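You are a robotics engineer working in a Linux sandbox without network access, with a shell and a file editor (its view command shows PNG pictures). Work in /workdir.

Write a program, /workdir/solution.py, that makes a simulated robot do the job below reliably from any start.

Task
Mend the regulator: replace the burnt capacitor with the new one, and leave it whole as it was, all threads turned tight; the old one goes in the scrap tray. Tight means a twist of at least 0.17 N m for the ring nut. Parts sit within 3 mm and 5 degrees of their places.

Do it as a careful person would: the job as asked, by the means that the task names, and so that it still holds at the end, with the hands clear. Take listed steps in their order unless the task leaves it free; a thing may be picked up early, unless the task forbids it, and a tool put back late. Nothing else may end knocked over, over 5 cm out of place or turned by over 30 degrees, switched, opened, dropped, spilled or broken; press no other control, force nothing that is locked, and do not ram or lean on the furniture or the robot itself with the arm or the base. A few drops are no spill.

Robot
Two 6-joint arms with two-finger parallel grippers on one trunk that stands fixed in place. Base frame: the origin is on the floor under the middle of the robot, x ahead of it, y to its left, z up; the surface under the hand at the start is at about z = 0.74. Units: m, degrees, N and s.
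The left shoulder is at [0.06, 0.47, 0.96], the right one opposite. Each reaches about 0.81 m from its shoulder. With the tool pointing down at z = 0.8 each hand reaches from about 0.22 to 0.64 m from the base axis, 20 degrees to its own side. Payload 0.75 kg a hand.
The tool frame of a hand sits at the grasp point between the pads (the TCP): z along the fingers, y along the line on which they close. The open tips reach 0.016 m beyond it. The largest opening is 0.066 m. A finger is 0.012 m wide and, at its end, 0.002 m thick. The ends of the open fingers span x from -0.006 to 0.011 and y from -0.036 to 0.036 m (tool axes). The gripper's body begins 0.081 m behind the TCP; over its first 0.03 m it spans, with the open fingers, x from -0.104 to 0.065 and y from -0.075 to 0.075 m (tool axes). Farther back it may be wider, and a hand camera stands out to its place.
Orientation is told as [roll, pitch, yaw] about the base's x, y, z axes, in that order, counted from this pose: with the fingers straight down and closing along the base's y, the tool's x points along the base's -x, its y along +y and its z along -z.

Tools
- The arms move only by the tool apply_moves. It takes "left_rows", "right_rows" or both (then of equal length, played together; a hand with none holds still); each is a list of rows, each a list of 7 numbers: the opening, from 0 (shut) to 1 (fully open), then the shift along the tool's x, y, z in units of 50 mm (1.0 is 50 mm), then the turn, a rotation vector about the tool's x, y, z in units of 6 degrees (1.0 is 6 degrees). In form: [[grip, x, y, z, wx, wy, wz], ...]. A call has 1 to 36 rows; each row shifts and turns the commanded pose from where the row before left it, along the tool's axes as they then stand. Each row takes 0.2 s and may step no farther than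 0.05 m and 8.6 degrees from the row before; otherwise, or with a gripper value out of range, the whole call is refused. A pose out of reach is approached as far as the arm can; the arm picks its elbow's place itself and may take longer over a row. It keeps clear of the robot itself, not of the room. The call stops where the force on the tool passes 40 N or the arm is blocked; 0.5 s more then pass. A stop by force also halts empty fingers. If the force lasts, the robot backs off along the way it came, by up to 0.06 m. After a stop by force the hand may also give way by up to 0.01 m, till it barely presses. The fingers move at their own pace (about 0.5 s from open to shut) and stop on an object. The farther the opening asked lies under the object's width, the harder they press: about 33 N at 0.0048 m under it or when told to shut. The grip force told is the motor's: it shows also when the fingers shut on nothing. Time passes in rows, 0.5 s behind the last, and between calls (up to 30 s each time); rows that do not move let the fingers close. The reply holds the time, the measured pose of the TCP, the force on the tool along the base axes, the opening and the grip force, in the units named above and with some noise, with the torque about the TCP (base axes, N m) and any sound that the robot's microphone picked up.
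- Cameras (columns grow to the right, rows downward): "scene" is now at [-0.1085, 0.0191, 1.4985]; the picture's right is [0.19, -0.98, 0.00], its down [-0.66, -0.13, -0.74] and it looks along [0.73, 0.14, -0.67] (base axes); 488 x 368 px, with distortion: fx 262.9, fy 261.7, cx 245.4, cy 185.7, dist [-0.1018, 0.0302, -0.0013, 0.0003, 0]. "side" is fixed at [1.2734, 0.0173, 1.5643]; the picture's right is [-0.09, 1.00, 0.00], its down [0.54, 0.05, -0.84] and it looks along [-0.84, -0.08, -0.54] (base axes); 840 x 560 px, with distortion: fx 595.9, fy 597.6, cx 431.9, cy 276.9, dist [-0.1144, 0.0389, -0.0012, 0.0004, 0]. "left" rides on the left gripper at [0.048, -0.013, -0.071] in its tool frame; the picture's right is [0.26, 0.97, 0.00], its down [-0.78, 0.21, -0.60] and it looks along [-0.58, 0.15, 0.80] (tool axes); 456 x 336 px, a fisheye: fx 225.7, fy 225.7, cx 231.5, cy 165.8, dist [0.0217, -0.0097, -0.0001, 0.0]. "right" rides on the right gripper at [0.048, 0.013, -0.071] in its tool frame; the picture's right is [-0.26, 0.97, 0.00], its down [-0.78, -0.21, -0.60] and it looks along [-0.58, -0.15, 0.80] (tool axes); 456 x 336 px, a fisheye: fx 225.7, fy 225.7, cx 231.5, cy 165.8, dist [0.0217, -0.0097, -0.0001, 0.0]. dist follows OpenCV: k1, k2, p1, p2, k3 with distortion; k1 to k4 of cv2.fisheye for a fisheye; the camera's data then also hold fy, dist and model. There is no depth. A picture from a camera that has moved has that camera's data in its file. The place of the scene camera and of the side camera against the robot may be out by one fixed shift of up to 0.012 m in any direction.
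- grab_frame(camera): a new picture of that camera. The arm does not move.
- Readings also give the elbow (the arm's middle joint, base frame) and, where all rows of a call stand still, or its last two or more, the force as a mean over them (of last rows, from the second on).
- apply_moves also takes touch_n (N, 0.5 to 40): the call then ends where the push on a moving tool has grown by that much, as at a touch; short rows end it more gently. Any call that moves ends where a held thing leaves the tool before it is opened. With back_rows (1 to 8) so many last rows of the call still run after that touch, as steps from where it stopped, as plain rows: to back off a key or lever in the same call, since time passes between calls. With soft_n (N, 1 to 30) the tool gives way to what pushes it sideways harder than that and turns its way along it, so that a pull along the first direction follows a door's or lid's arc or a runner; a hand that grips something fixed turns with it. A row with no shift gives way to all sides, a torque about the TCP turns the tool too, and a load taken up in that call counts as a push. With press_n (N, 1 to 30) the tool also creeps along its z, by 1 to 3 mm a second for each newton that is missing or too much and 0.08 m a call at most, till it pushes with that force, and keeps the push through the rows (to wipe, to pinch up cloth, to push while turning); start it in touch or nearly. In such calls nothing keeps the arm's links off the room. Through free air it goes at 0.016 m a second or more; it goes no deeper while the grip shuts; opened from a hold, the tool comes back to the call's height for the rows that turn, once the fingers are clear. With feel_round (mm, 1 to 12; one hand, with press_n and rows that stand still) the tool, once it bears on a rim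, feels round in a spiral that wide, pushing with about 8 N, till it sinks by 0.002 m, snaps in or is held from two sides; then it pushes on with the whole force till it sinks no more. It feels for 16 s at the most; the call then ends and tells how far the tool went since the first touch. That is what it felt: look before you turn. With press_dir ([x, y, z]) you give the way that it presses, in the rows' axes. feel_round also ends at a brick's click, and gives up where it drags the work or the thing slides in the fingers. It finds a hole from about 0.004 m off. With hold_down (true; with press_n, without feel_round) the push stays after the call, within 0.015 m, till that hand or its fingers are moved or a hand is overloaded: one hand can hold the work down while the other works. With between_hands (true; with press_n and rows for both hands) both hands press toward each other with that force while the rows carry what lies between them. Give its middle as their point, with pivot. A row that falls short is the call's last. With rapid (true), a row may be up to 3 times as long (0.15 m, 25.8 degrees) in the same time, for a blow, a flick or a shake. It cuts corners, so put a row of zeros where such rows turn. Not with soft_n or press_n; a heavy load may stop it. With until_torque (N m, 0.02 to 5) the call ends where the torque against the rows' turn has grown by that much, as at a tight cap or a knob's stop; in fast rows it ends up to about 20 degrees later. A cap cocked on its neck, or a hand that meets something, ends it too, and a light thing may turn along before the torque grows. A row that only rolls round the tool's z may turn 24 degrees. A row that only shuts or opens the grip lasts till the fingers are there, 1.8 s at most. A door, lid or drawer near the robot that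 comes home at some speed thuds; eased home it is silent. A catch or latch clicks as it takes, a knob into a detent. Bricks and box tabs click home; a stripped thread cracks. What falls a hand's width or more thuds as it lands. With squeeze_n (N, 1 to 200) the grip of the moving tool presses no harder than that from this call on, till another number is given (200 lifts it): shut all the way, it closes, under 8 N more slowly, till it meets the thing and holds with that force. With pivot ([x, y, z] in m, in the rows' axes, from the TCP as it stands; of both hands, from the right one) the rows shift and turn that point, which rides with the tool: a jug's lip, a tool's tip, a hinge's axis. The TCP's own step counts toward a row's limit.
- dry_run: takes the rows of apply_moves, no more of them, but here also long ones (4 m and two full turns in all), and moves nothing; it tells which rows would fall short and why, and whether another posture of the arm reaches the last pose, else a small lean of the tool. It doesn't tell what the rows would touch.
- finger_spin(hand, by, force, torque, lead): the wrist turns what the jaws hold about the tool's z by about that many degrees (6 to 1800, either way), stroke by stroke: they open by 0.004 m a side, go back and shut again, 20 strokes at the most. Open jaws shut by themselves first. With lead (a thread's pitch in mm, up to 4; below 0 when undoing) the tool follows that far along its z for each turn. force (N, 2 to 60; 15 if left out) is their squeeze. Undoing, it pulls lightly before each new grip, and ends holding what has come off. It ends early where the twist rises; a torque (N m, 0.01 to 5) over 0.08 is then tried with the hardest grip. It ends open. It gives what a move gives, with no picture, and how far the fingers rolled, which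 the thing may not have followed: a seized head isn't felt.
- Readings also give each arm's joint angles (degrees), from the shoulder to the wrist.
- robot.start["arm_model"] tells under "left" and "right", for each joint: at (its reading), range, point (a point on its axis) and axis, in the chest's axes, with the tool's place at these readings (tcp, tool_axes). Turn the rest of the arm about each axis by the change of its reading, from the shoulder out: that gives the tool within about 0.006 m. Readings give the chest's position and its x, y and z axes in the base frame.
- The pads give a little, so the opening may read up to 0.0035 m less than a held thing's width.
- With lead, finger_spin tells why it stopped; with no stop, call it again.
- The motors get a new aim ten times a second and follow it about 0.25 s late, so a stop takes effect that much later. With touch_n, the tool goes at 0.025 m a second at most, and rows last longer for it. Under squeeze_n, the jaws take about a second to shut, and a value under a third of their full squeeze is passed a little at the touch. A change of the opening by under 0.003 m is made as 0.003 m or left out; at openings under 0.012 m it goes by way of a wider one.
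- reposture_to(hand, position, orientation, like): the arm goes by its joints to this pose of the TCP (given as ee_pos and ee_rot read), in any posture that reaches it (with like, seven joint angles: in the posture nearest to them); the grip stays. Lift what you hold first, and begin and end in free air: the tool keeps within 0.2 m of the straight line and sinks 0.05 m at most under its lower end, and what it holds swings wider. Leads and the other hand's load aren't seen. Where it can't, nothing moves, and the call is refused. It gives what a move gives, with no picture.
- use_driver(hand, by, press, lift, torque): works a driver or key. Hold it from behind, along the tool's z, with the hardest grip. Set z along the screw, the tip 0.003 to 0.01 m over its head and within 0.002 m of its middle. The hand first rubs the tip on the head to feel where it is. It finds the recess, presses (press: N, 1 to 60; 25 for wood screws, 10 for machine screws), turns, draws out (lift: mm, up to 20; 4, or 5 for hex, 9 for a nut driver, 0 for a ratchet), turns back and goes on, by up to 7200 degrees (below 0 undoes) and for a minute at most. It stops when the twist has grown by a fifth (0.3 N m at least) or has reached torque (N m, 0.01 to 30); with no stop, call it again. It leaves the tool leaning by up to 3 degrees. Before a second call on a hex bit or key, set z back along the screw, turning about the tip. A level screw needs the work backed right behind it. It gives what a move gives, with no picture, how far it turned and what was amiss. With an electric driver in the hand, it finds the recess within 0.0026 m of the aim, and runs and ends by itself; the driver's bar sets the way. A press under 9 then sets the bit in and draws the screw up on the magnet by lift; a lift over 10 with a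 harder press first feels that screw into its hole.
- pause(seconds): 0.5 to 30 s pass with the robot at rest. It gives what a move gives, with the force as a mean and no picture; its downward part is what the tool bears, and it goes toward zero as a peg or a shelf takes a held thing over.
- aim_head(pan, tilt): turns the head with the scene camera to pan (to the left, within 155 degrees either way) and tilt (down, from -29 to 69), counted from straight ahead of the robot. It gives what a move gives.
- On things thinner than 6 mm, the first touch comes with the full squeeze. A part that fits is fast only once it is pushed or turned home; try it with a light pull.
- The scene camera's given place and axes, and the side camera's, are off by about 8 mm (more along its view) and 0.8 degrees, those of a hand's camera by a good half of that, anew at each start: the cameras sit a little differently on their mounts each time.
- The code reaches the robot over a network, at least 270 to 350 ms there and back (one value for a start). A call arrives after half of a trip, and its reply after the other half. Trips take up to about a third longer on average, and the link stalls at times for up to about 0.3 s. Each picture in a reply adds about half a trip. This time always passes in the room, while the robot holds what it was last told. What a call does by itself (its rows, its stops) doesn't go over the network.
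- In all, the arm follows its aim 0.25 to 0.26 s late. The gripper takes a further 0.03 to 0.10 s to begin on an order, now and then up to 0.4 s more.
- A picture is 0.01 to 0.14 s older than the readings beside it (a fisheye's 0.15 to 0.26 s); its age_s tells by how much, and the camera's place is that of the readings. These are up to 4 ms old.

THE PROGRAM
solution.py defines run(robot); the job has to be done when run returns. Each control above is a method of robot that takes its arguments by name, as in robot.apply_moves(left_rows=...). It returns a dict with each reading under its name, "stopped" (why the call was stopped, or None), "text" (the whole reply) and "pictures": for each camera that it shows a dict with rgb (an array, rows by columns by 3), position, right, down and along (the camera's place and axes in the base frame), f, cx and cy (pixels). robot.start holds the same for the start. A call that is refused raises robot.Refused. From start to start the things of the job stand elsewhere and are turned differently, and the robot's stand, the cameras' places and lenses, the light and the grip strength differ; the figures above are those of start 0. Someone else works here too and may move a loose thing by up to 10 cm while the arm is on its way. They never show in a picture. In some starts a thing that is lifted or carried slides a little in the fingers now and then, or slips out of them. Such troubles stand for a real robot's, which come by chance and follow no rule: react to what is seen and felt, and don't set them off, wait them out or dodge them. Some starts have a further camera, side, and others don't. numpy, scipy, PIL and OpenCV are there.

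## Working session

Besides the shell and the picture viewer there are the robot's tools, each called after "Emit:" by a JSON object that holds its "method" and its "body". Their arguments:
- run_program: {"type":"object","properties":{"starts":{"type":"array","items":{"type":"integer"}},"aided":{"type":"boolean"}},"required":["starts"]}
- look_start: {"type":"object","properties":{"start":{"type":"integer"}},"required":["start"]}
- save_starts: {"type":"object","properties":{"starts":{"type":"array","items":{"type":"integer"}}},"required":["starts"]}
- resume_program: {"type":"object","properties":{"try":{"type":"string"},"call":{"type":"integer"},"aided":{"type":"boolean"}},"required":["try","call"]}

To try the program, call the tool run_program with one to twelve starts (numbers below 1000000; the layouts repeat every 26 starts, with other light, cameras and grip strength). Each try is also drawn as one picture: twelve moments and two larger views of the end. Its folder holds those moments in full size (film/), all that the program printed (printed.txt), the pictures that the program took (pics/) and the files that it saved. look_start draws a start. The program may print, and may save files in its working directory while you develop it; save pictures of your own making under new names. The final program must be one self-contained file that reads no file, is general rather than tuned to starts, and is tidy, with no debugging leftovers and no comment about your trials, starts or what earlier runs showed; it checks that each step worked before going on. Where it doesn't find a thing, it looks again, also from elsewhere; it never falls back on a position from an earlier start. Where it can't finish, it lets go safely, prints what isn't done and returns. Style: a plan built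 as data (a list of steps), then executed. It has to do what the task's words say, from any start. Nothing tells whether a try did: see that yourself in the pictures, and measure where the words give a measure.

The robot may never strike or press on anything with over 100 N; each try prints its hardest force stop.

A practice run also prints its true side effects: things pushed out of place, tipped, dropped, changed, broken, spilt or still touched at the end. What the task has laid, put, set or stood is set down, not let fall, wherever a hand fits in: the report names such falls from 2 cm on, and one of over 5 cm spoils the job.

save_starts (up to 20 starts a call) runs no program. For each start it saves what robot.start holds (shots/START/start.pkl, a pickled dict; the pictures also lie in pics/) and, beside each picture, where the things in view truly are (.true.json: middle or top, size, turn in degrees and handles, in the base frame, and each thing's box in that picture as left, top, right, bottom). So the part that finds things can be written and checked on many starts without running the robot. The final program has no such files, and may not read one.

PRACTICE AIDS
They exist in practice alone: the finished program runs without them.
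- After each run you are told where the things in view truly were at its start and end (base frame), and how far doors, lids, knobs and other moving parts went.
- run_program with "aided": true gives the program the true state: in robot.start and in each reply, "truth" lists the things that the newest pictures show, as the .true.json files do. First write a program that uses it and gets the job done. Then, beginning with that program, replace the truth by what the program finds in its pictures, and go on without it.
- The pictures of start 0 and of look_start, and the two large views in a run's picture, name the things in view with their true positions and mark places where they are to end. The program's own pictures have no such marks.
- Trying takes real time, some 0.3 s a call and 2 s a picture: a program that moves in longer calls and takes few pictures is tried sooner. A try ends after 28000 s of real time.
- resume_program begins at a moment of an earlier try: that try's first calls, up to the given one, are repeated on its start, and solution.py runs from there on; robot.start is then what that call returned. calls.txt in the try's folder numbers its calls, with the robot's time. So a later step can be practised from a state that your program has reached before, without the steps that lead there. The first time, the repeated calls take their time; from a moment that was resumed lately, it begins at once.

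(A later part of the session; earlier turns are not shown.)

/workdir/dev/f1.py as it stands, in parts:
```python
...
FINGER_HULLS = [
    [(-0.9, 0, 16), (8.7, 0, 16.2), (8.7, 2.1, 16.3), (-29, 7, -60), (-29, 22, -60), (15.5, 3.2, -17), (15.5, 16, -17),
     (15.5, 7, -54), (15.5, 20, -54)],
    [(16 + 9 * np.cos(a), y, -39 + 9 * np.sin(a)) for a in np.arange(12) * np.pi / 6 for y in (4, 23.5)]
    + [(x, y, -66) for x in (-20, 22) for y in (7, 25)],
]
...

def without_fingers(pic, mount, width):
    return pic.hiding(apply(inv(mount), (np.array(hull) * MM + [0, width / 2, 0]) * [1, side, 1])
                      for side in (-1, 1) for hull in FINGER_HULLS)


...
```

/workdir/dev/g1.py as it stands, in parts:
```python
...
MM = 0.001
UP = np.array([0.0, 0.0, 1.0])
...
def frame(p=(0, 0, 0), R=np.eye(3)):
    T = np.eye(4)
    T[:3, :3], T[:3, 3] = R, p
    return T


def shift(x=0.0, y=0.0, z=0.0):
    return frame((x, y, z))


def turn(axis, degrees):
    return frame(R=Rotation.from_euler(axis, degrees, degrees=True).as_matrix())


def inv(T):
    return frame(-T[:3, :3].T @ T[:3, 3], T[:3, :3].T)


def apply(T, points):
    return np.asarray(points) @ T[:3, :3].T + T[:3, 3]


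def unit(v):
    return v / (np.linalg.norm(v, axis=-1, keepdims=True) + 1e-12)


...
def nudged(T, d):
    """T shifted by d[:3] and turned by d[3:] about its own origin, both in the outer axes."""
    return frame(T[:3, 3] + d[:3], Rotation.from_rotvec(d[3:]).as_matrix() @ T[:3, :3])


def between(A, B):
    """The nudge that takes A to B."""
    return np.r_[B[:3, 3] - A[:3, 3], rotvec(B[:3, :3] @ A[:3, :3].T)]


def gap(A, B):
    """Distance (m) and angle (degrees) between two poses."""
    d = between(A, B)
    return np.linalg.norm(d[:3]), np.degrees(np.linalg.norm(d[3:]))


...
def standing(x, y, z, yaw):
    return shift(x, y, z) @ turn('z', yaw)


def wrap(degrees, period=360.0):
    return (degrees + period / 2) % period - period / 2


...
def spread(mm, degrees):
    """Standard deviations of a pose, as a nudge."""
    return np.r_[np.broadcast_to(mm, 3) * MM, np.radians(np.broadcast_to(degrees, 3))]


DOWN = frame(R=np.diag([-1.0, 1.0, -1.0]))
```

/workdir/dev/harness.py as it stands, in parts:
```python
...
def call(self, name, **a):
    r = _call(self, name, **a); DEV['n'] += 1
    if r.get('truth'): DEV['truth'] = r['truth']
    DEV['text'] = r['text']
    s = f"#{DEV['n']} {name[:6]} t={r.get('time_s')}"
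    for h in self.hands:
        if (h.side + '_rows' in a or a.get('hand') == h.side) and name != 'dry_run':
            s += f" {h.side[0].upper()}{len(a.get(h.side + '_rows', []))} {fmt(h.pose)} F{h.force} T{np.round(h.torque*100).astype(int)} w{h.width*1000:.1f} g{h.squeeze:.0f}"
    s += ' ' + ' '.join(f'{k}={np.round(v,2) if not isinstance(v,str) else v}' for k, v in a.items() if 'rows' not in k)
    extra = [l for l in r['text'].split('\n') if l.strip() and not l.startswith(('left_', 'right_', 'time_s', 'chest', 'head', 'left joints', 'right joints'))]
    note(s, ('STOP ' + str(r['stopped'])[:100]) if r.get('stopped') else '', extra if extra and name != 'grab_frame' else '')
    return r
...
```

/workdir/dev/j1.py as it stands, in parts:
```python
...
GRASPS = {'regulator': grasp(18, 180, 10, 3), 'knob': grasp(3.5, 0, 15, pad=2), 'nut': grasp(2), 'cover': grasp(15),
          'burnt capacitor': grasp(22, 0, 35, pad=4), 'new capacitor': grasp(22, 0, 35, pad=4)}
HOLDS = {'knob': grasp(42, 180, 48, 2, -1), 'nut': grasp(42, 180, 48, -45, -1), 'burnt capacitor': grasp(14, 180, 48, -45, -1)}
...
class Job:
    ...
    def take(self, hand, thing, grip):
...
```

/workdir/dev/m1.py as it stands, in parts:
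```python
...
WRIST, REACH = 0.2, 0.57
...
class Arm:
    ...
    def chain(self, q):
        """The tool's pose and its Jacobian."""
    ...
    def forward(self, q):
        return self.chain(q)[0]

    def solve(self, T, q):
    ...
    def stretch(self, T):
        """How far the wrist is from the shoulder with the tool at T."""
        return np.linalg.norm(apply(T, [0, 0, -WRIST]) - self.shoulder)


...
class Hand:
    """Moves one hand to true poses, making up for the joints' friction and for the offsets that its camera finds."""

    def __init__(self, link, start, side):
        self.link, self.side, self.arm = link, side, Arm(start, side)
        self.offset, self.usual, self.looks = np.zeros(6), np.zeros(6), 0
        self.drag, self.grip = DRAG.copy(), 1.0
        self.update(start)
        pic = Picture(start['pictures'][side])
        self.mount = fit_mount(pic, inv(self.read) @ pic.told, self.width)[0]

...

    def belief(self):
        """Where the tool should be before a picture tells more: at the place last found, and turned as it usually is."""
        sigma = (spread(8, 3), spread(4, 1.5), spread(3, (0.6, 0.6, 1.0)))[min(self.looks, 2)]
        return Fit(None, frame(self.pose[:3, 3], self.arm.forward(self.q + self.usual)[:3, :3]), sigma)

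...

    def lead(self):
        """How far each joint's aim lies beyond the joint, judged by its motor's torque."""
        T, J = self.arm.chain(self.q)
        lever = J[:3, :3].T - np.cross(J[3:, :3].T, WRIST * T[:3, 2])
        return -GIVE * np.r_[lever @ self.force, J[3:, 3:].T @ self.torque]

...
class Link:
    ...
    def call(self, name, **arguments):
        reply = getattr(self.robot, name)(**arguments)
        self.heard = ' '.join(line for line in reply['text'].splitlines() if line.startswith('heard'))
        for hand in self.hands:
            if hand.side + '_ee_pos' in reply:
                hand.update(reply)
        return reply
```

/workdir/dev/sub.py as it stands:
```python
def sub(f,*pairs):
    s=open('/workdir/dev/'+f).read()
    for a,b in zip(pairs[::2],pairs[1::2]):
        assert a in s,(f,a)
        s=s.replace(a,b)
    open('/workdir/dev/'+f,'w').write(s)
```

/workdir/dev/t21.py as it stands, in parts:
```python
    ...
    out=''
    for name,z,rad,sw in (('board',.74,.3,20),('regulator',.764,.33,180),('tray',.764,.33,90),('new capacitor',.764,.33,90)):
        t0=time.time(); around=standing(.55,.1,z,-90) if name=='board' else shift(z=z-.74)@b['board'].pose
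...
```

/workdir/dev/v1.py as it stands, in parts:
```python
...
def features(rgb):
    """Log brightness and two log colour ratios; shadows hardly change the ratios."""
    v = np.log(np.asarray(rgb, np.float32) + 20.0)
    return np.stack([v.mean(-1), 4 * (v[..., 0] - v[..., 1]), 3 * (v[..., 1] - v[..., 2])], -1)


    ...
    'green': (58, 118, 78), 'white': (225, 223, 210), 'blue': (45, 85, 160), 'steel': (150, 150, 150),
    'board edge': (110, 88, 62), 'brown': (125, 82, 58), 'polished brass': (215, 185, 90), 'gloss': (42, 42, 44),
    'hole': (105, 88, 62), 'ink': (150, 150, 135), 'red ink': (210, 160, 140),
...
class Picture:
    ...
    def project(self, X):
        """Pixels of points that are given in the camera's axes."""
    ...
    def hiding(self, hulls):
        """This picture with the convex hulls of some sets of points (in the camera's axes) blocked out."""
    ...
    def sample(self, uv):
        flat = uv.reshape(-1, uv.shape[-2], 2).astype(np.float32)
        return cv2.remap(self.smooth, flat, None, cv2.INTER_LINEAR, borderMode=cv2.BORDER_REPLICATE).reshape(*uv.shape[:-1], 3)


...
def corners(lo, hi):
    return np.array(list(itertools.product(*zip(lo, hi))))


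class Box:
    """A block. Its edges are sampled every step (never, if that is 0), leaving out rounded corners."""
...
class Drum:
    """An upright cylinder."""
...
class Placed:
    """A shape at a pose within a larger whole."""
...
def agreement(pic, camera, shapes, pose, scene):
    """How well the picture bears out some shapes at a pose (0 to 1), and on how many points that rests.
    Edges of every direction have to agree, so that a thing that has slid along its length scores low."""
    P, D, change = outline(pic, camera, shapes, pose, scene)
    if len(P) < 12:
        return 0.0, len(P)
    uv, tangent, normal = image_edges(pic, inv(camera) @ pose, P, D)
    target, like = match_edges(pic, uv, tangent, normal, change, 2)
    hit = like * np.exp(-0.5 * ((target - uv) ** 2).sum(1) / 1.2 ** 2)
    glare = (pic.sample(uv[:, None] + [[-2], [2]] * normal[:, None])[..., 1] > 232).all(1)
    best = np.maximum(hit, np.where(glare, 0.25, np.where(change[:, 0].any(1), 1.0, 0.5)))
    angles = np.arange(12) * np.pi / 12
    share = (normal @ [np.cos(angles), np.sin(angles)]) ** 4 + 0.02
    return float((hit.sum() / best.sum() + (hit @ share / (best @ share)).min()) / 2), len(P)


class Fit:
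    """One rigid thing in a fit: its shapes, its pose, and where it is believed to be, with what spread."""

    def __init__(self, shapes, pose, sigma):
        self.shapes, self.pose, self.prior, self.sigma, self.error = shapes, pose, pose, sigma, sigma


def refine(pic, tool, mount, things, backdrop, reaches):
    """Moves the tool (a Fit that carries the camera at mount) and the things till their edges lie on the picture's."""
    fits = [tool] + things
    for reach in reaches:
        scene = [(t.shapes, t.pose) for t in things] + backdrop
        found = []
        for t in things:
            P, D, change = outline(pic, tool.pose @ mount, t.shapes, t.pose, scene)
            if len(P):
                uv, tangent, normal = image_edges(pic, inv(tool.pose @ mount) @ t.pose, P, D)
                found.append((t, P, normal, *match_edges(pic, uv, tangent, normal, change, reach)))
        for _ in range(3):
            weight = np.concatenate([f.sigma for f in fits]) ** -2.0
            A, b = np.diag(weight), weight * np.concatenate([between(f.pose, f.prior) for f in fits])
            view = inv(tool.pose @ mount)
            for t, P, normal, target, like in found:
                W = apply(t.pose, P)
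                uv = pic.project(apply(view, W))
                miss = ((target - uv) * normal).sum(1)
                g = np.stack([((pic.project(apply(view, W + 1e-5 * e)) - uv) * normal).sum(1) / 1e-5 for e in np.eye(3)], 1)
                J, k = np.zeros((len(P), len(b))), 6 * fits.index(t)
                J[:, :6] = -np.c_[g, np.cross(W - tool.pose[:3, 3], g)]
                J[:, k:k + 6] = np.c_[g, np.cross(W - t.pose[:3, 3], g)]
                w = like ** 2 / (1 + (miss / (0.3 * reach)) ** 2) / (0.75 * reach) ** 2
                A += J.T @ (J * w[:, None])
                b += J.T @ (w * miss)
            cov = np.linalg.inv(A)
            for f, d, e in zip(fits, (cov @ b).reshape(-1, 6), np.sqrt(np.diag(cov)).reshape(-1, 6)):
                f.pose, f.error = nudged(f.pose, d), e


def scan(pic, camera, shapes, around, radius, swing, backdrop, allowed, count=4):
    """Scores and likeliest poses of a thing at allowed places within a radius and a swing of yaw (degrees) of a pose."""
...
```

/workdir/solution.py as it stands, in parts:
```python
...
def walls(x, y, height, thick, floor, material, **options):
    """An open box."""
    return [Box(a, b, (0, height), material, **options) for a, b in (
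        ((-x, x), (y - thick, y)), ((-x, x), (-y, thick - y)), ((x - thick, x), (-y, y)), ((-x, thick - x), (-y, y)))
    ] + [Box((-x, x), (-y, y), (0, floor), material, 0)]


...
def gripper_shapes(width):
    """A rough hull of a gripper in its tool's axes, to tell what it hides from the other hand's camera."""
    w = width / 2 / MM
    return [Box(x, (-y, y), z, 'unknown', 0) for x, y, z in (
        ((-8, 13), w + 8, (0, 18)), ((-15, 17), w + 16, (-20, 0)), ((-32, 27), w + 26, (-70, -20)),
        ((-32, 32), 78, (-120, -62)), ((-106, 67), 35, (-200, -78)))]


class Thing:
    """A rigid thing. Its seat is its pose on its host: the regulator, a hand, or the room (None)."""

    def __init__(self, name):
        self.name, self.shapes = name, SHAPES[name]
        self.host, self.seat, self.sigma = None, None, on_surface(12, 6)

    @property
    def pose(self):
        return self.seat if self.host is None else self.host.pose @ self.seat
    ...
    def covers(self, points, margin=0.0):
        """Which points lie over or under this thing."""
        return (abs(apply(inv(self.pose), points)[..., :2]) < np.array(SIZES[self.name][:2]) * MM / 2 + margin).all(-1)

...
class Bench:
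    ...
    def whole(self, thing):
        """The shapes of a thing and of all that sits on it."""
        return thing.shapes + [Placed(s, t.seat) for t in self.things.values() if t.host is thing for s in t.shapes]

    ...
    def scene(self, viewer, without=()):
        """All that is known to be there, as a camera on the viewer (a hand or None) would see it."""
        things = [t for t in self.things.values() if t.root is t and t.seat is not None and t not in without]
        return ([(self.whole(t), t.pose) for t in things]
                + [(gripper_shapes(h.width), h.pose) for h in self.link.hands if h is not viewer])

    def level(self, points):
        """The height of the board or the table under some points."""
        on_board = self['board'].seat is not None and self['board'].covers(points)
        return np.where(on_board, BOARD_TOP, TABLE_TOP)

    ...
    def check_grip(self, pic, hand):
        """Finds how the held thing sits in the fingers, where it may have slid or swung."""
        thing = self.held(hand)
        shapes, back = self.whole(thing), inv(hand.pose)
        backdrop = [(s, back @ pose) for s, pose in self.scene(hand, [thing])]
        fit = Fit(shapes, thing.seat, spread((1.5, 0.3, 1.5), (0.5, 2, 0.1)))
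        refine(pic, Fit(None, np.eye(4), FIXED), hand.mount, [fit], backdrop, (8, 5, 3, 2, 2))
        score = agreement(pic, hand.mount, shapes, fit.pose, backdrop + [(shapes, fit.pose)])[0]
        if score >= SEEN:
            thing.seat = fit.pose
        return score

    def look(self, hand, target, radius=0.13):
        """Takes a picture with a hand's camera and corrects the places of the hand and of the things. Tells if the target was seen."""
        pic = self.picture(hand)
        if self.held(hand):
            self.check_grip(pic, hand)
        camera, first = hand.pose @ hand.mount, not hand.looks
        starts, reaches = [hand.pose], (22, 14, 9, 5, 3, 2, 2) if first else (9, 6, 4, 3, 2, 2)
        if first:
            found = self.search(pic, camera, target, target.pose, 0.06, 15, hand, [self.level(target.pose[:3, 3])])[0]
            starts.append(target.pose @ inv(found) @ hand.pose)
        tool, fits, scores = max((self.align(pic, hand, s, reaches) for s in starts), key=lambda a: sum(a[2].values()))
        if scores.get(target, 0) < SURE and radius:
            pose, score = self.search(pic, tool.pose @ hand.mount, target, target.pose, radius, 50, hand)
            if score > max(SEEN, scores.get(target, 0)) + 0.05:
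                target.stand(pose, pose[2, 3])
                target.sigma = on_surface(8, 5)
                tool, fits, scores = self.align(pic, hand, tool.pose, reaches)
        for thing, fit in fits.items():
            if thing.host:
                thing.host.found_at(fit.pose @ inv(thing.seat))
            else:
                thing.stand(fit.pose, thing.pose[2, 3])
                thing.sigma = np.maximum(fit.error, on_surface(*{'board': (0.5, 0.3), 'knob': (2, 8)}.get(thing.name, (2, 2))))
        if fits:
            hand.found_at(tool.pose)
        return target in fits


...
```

```bash
cd /workdir; cat > /tmp/e.py <<'EOF'
import sys; sys.path.insert(0,'/workdir/dev')
from sub import sub
sub('g1.py','''DOWN = frame''','''def variance(*spreads):
    return np.diag(np.concatenate(spreads) ** 2)


def up(pose, mm):
    return shift(z=mm * MM) @ pose


def slid(A, B):
    """A, slid and turned on a level surface to lie as near to B as it can."""
    return nudged(A, between(A, B) * [1, 1, 0, 0, 0, 1])


DOWN = frame''')
sub('v1.py','''    """One rigid thing in a fit: its shapes, its pose, and where it is believed to be, with what spread."""

    def __init__(self, shapes, pose, sigma):
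        self.shapes, self.pose, self.prior, self.sigma, self.error = shapes, pose, pose, sigma, sigma


def refine(pic, tool, mount, things, backdrop, reaches):
    """Moves the tool (a Fit that carries the camera at mount) and the things till their edges lie on the picture's."""
    fits = [tool] + things
''','''    """One rigid thing in a fit: its shapes, its pose, and where it was believed to be."""

    def __init__(self, shapes, pose):
        self.shapes, self.pose, self.prior = shapes, pose, pose


def refine(pic, tool, mount, things, cov, backdrop, reaches):
    """Moves the tool (a Fit that carries the camera at mount) and the things till their edges lie on the picture's.
    Takes the covariance of their poses, and gives what is left of it."""
    fits, weight = [tool] + things, np.linalg.inv(cov)
''','''            weight = np.concatenate([f.sigma for f in fits]) ** -2.0
            A, b = np.diag(weight), weight * np.concatenate([between(f.pose, f.prior) for f in fits])
''','''            A, b = weight.copy(), weight @ np.concatenate([between(f.pose, f.prior) for f in fits])
''','''            for f, d, e in zip(fits, (cov @ b).reshape(-1, 6), np.sqrt(np.diag(cov)).reshape(-1, 6)):
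                f.pose, f.error = nudged(f.pose, d), e
''','''            for f, d in zip(fits, (cov @ b).reshape(-1, 6)):
                f.pose = nudged(f.pose, d)
    return cov
''')
s=open('/workdir/dev/m1.py').read()
a=s.index('    def belief('); b=s.index('    def lead(')
s=s[:a]+'''    def posture(self, pose):
        """The joint angles for a pose, with the elbow up and the wrist bent down."""
        q = self.arm.solve(pose, np.radians([45, 35, 80, 0, 60, 0]))
        if q[4] < 0:
            q = self.arm.solve(pose, q * [1, 1, 1, 1, -1, 1] + [0, 0, 0, np.pi, 0, np.pi])
        return wrap(q - self.offset, 2 * np.pi)

    def strain(self, pose):
        """Above 1 where a pose is out of reach, too near the end of a joint's range or has the wrist nearly straight."""
        q = self.posture(pose)
        room = np.minimum(q - self.arm.range[:, 0], self.arm.range[:, 1] - q).min()
        return max(self.arm.stretch(pose) / REACH, 1.1 - room, 1.25 - q[4])

    def halfway(self, pose):
        """A pose between the present one and another, turned the way round that the wrist can follow."""
        return frame((self.pose[:3, 3] + pose[:3, 3]) / 2, self.arm.forward((self.q + self.posture(pose)) / 2 + self.offset)[:3, :3])

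'''+s[b:]
open('/workdir/dev/m1.py','w').write(s)
sub('m1.py',"self.offset, self.usual, self.looks = np.zeros(6), np.zeros(6), 0","self.offset, self.skew, self.looked = np.zeros(6), np.zeros(6), False",
'''    """Moves one hand to true poses, making up for the joints' friction and for the offsets that its camera finds."""''',
'''    """Moves one hand to true poses, making up for the joints' friction and for the errors of their readings.
    skew holds those errors as all pictures so far tell them, offset as the last picture does."""''')
EOF
python /tmp/e.py
cat > dev/w1.py <<'EOF'


# ---------------------------------------------------------------- the things of the job

TABLE_TOP, BOARD_TOP = 0.74, 0.764
SHAFT, SOCKET = 30.0, -22.0
CAPACITORS = ('burnt capacitor', 'new capacitor')
DIGITS = [(30, -21.5, 2.3, 'red ink'), (11.6, -10.7, 1.1, 'ink'), (11.1, 10.8, 2.3, 'ink'), (30, 21.5, 2.3, 'ink'), (48.6, 10.8, 2.2, 'ink')]


def walls(x, y, height, thick, floor, material, **options):
    """An open box."""
    return [Box(a, b, (0, height), material, **options) for a, b in (
        ((-x, x), (y - thick, y)), ((-x, x), (-y, thick - y)), ((x - thick, x), (-y, y)), ((-x, thick - x), (-y, y)))
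    ] + [Box((-x, x), (-y, y), (0, floor), material, 0)]


# Each thing's origin is the middle of its foot; x runs along the regulator, toward its knob.
SHAPES = {
    'table': [Box((-2000, 2000), (-2000, 2000), (-10, 0), 'table', 0)],
    'board': [Box((-300, 300), (-160, 160), (0, 24), 'board', 8, 'board edge')],
    'tray': [Box((-55, 55), (-44.3, 44.3), (0, 24), 'red', corner=10), Box((-30, 30), (-44.5, -44), (5, 20), 'white', 0)],
    'regulator': walls(60, 29, 11, 2.8, 2, 'slate') + [
        Box((-49, 49), (-25, 25), (2, 5), 'green'), Box((-34.9, -9.1), (-21.9, 21.9), (5, 16), 'white', 2),
        Box((-47.7, -38.5), (-12, 12), (5, 14), 'blue', 2), Drum(13, (5, 29.5), 'black', 2, SHAFT),
        Drum(9.5, (29, 38), 'black', 0, SHAFT), Drum(6.2, (38, 51), 'white', 1.5, SHAFT), Drum(2.9, (51, 62), 'white', 1.5, SHAFT)],
    'cover': [Box((-60.2, 60.2), (-29.2, 29.2), (0, 31), 'cream'), Drum(6.1, (31, 31.05), 'ink', 1.5, SHAFT)] + [
        Box((x - w, x + w), (y - 4.1, y + 4.1), (31, 31.05), ink, 2, corner=0.5) for x, y, w, ink in DIGITS],
    'nut': [Drum(12.4, (0, 8.6), 'polished brass', sides='brass'), Drum(6.1, (8.6, 8.7), 'hole', 1.0)],
    'knob': [Drum(14.5, (0, 14.7), 'gloss', sides='black'), Box((-1.2, 1.2), (-14, -3), (14.5, 15.2), 'white', 1.0)],
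    'burnt capacitor': [Box((-9, 9), (-18, 18), (5, 31), 'brown', 1.5)],
    'new capacitor': [Box((-9, 9), (-18, 18), (5, 31), 'black', 1.5)],
}
SIZES = {'board': (600, 320, 24), 'tray': (110, 90, 24), 'regulator': (120, 58, 62), 'cover': (120, 58, 31), 'nut': (25, 25, 9),
         'knob': (30, 30, 16), 'burnt capacitor': (18, 36, 31), 'new capacitor': (18, 36, 31)}
SEATS = {name: shift(x * MM, 0, z * MM) for name, x, z in (
    ('cover', 0, 11), ('nut', SHAFT, 42), ('knob', SHAFT, 53), ('burnt capacitor', SOCKET, 6), ('new capacitor', SOCKET, 6))}

# The ways in which a thing may rest on a surface, each with the swing of yaw that covers all its looks.
UPRIGHT, LYING = np.eye(4), shift(18 * MM, 0, 9 * MM) @ turn('y', -90)
RESTS = {'board': [(UPRIGHT, 20)], 'tray': [(UPRIGHT, 90)], 'regulator': [(UPRIGHT, 180)], 'cover': [(UPRIGHT, 180)],
         'nut': [(UPRIGHT, 0)], 'knob': [(UPRIGHT, 180)], 'burnt capacitor': [(LYING, 90)],
         'new capacitor': [(up(UPRIGHT, 2), 90), (LYING, 90), (turn('z', 180) @ LYING, 90)]}


def lettering(pic, camera, pose):
    """How well a capacitor's print shows on its broad side and stays off its top end: -1 to 1."""
    eye = apply(inv(pose), camera[:3, 3]) - 18 * MM * UP
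    x, facing = 9 * np.sign(eye[0]), abs(unit(eye)[0]) > 0.4

    def contrast(lines):
        uv = pic.project(apply(inv(camera) @ pose, [[(x * MM, y * MM, z * MM) for y in range(-12, 13)] for x, z in lines]))
        return np.tanh((features(pic.sample(uv))[..., 0].std(1) / 0.15) ** 2).mean()

    if facing:
        return contrast([(x, 9.5), (x, 12), (x, 22)]) - contrast([(x, 26.5), (x, 27.5)])
    return 0.6 - contrast([(-4, 31), (0, 31), (4, 31)])


def gripper_shapes(width):
    """A rough hull of a gripper in its tool's axes, to tell what it hides from the other hand's camera."""
    w = width / 2 / MM
    return [Box(x, (-y, y), z, 'unknown', 0) for x, y, z in (
        ((-8, 13), w + 8, (0, 18)), ((-15, 17), w + 16, (-20, 0)), ((-32, 27), w + 26, (-70, -20)),
        ((-32, 32), 78, (-120, -62)), ((-106, 67), 35, (-200, -78)))]


def gripper_points(width):
    """Points on the underside of a gripper (fingers, rail, motor and camera), in its tool's axes."""
    body = [np.mgrid[a:b:5j, -y:y:5j, z:z + 1].reshape(3, -1).T * MM for a, b, y, z in (
        (-30, 30, 75, -81), (-104, 65, 35, -81), (30, 66, 35, -62))]
    return np.vstack(finger_hulls(width) + body)


class Thing:
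    """A rigid thing. Its seat is its pose on its host: the regulator, a hand, or the room (None)."""

    def __init__(self, name):
        self.name, self.shapes, self.size = name, SHAPES[name], np.array(SIZES.get(name, (0, 0, 0))) * MM
        self.host, self.seat, self.rest = None, None, UPRIGHT

    @property
    def pose(self):
        return self.seat if self.host is None else self.host.pose @ self.seat

    @property
    def root(self):
        return self.host.root if isinstance(self.host, Thing) else self

    @property
    def hull(self):
        return apply(self.pose, corners(self.size * [-0.5, -0.5, 0], self.size * [0.5, 0.5, 1]))

    def covers(self, points, margin=0.0):
        """Which points lie over or under this thing."""
        pose = self.pose
        local = ((points - apply(pose, self.size * UP / 2)) * [1, 1, 0]) @ pose[:3, :3]
        return (abs(local) < np.maximum(self.size / 2 + margin, 1e-3)).all(-1)

    def put(self, pose, host=None):
        self.host, self.seat = host, pose if host is None else inv(host.pose) @ pose
EOF
python - <<'EOF'
import sys; sys.path.insert(0,'/workdir/dev')
from sub import sub
sub('f1.py','''def without_fingers(pic, mount, width):
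    return pic.hiding(apply(inv(mount), (np.array(hull) * MM + [0, width / 2, 0]) * [1, side, 1])
                      for side in (-1, 1) for hull in FINGER_HULLS)
''','''def finger_hulls(width):
    return [(np.array(hull) * MM + [0, width / 2, 0]) * [1, side, 1] for side in (-1, 1) for hull in FINGER_HULLS]


def without_fingers(pic, mount, width):
    return pic.hiding(apply(inv(mount), hull) for hull in finger_hulls(width))
''')
EOF
cat > dev/b1.py <<'EOF'


# ---------------------------------------------------------------- keeping track of the things

SEEN, SURE = 0.3, 0.45
NEAR, FAR = (9, 6, 4, 3, 2, 2), (22, 14, 9, 5, 3, 2, 2)
FIXED, PLAY = spread(0.01, 0.01), spread(1.2, 0.35)
SKEW = np.radians([0.6, 0.7, 0.9, 2.5, 1.8, 4.5])


def on_surface(mm, degrees):
    return spread((mm, mm, 0.01), (0.01, 0.01, degrees))


class Bench:
    """What is known of the things and of the arms' errors: a Kalman filter that is fed with pictures."""

    def __init__(self, link):
        self.link = link
        self.things = {name: Thing(name) for name in SHAPES}
        self.slots = {item: slice(6 * i, 6 * i + 6) for i, item in enumerate(link.hands + list(self.things.values()))}
        self.cov = variance(*[SKEW] * len(link.hands), *[FIXED] * len(self.things))
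        self['table'].put(shift(z=TABLE_TOP))
        for name in ('cover', 'nut', 'knob', 'burnt capacitor'):
            self.seat(self[name])

    def __getitem__(self, name):
        return self.things[name]

    def seat(self, part, mm=0.0):
        part.host, part.seat, part.rest = self['regulator'], up(SEATS[part.name], mm), UPRIGHT

    def place(self, thing, pose, mm, degrees):
        """Notes that a thing rests at a pose, give or take."""
        slot = self.slots[thing]
        thing.put(pose)
        self.cov[slot, :] = self.cov[:, slot] = 0
        self.cov[slot, slot] = variance(on_surface(mm, degrees))

    def doubt(self, things, sigma):
        """Notes that some things may all be off by one and the same nudge."""
        for a, b in itertools.product(things, things):
            self.cov[self.slots[a], self.slots[b]] += variance(sigma)

    def whole(self, thing):
        """The shapes of a thing and of all that sits on it."""
        return thing.shapes + [Placed(s, t.seat) for t in self.things.values() if t.host is thing for s in t.shapes]

    def held(self, hand):
        return next((t for t in self.things.values() if t.host is hand), None)

    def loose(self):
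        return [t for t in self.things.values() if t.host is None and t.seat is not None and t.name != 'table']

    def scene(self, viewer, without=()):
        """All that is known to be there, as a camera on the viewer (a hand or None) would see it."""
        things = [t for t in self.things.values() if t.root is t and t.seat is not None and t not in without]
        return ([(self.whole(t), t.pose) for t in things]
                + [(gripper_shapes(h.width), h.pose) for h in self.link.hands if h is not viewer])

    def level(self, points):
        """The height of the board or the table under some points."""
        on_board = self['board'].seat is not None and self['board'].covers(points)
        return np.where(on_board, BOARD_TOP, TABLE_TOP)

    def heights(self, points, margin, but=None):
        """The top of whatever stands within a margin of each of some points."""
        top, loose = np.full(np.shape(points)[:-1], TABLE_TOP), self.loose()
        for t in self.things.values():
            if t.root in loose and t.root is not but:
                top = np.where(t.covers(points, margin), np.maximum(top, t.hull[:, 2].max()), top)
        return top

    def free(self, points, margin, but):
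        """Which points keep a margin from the loose things and from the board's edge."""
        return self.heights(points, margin, but) < self.level(points) + MM

    def picture(self, hand):
        camera = hand.side if hand else 'scene'
        pic = Picture(self.link.call('grab_frame', camera=camera)['pictures'][camera])
        return without_fingers(pic, hand.mount, hand.width) if hand else pic

    def search(self, pic, camera, thing, point, radius, viewer=None, levels=(BOARD_TOP, TABLE_TOP)):
        """The best agreement that a thing reaches anywhere within a radius of a point, its pose there and the way it rests."""
        shapes, backdrop = self.whole(thing), self.scene(viewer, [thing])
        ground = [(t.shapes, t.pose) for t in (self['table'], self['board']) if t.seat is not None and t is not thing]
        known = [t.hull for t in self.things.values() if t.root.seat is not None and t.root is not thing and t.name not in ('table', 'board')]
        known += [apply(h.pose, corners(b.lo, b.hi)) for h in self.link.hands if h is not viewer for b in gripper_shapes(h.width)]
        unknown = pic.hiding(apply(inv(camera), hull) for hull in known)
        best, most = (0.0, None, None), 0.0
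        for z, (rest, swing) in itertools.product(levels, RESTS[thing.name]):
            start = standing(*point[:2], z, -90) @ rest
            allowed = lambda p: (thing.name == 'board') | (self.level(p) == z) & self.free(p, 0.003, thing)
            for rough, pose in scan(unknown, camera, shapes, start, radius, swing, ground, allowed):
                fit, eye = Fit(shapes, pose), Fit(None, camera)
                refine(pic, eye, np.eye(4), [fit], variance(spread((0.01, 0.01, 4), 0.6), on_surface(10, 10)), backdrop, (5, 3, 2))
                score = min(1.5 * rough, agreement(pic, eye.pose, shapes, fit.pose, backdrop + [(shapes, fit.pose)]))
                if thing.name == 'new capacitor' and viewer:
                    score *= 1 + 0.3 * lettering(pic, eye.pose, fit.pose)
                if rough * score > most:
                    best, most = (score, slid(pose, camera @ inv(eye.pose) @ fit.pose), rest), rough * score
        return best

    def prior(self, hand, things):
        """How the poses of a hand and of some things hang on the filter's state, and their covariance."""
        H = np.zeros((6 + 6 * len(things), len(self.cov)))
        H[:6, self.slots[hand]] = hand.arm.chain(hand.q + hand.skew)[1]
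        for k, thing in enumerate(things, 1):
            H[6 * k:6 * k + 6, self.slots[thing]] = np.eye(6) * (thing.host is None)
        return H, H @ self.cov @ H.T + variance(PLAY, *[spread(3, 2) if t.host else FIXED for t in things])

    def align(self, pic, hand, start, reaches):
        """Fits the hand and the things in its view to a picture: each seen thing's agreement, the fits and their covariance."""
        carried = [self.held(h) for h in self.link.hands if h is not hand and self.held(h)]
        near = [t for t in self.loose() + carried if t.name == 'board' or gap(t.pose, hand.pose)[0] < 0.35]
        while True:
            tool, fits = Fit(None, hand.arm.forward(hand.q + hand.skew)), [Fit(self.whole(t), t.pose) for t in near]
            tool.pose, backdrop = start, self.scene(hand, near)
            cov = refine(pic, tool, hand.mount, fits, self.prior(hand, near)[1], backdrop, reaches)
            scene = backdrop + [(f.shapes, f.pose) for f in fits]
            scores = {t: agreement(pic, tool.pose @ hand.mount, f.shapes, f.pose, scene) for t, f in zip(near, fits)}
            if all(score >= SEEN for score in scores.values()):
                return scores, [tool] + fits, cov
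            near = [t for t in near if scores[t] >= SEEN]

    def learn(self, hand, things, fits, cov):
        """Takes the outcome of a fit into the filter."""
        H, prior = self.prior(hand, things)
        gain = self.cov @ H.T @ np.linalg.inv(prior)
        change = gain @ np.concatenate([between(f.prior, f.pose) for f in fits])
        self.cov -= gain @ (prior - cov) @ gain.T
        for h in self.link.hands:
            h.skew, h.offset = h.skew + change[self.slots[h]], h.offset + change[self.slots[h]]
        for thing in self.loose():
            thing.put(nudged(thing.pose, change[self.slots[thing]]))
        hand.offset, hand.looked = hand.arm.solve(fits[0].pose, hand.q + hand.skew) - hand.q, True
        for thing, fit in zip(things, fits[1:]):
            thing.put(fit.pose, thing.host)

    def check_grip(self, pic, hand):
        """Finds how the held thing sits in the fingers, where it may have slid or swung."""
        thing = self.held(hand)
        shapes, back = self.whole(thing), inv(hand.pose)
        backdrop, tries = [(s, back @ pose) for s, pose in self.scene(hand, [thing])], []
        for scale, reaches in ((1, NEAR), (4, FAR)):
            fit, sigma = Fit(shapes, thing.seat), spread((1.5 * scale, 0.3, 1.5 * scale), (0.5, 2 * scale, 0.1))
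            refine(pic, Fit(None, np.eye(4)), hand.mount, [fit], variance(FIXED, sigma), backdrop, reaches)
            tries.append((agreement(pic, hand.mount, shapes, fit.pose, backdrop + [(shapes, fit.pose)]) - 0.03 * (scale - 1), fit.pose))
        score, seat = max(tries, key=lambda t: t[0])
        if score >= SEEN:
            thing.seat = seat
        return score

    def look(self, hand, target, radius=0.13, lost=False):
        """Takes a picture with a hand's camera and corrects the places of the hand and of the things.
        A target that isn't plainly where it was is sought within a radius. Tells if it was seen."""
        pic = self.picture(hand)
        if self.held(hand):
            self.check_grip(pic, hand)
        self.doubt([hand], np.radians([0.02] * 6))
        for thing in self.loose():
            self.doubt([thing], on_surface(*[0.05 if thing.name == 'board' else 1.5 if thing is target else 0.3] * 2))
        starts, reaches = [hand.pose], NEAR if hand.looked else FAR
        if not hand.looked:
            found = self.search(pic, hand.pose @ hand.mount, target, target.pose[:3, 3], 0.06, hand)[1]
            starts += [] if found is None else [target.pose @ inv(found) @ hand.pose]
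        scores, fits, cov = max((self.align(pic, hand, s, reaches) for s in starts), key=lambda a: sum(a[0].values()))
        if scores.get(target, 0) < SURE + 0.1:
            score, pose, rest = self.search(pic, fits[0].pose @ hand.mount, target, target.pose[:3, 3], radius, hand)
            moved = pose is not None and gap(pose, target.pose)[0] > 0.02
            if score > max(SURE if moved else SEEN, scores.get(target, 0)) + 0.05:
                self.place(target, pose, 8, 5)
                target.rest = rest
                scores, fits, cov = self.align(pic, hand, fits[0].pose, reaches)
        if scores:
            self.learn(hand, list(scores), fits, cov)
        return target in scores
EOF
python - <<'EOF'
import sys; sys.path.insert(0,'/workdir/dev')
from sub import sub
sub('v1.py','''(0 to 1), and on how many points that rests.
''','''(0 to 1).
''',"return 0.0, len(P)","return 0.0",".min()) / 2), len(P)",".min()) / 2)")
sub('b1.py',", radius=0.13, lost=False",", radius=0.13")
EOF
```

```text
(no output)
```

```bash
cd /workdir; grep -B2 -m1 "knob \[ 229" runs/028_start6/dbg.txt | cut -c1-200; grep -B1 "knob \[ 294" runs/028_start6/dbg.txt | tail -2 | cut -c1-200; cat runs/028_start6/printed.txt | head
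```

```text
#440 apply_ t=810.7 R9 [308.6 -55.7 800.7][-0.   0.1 75.5] F[-2.9 -5.7 -1.1] T[21 -2 -6] w37.4 g0   
#441 grab_f t=None camera=right  
     T: cover seat[0 0 0] y0 t0 | new c seat[ 0  0 -1] y0 t0 | nut seat[0 0 0] y102 t0 | knob [ 229 -151  740] y-28 t0 | burnt [529 -43 768] y-79 t90 | regul [303 -37 740] y-91 t0
#422 grab_f t=None camera=right  
     T: cover seat[0 1 0] y0 t0 | new c seat[ 0  0 -1] y0 t0 | nut seat[0 0 0] y-89 t0 | knob [ 294 -156  740] y-88 t0 | burnt [529 -43 768] y-79 t90 | regul [308 -40 740] y-97 t0
```

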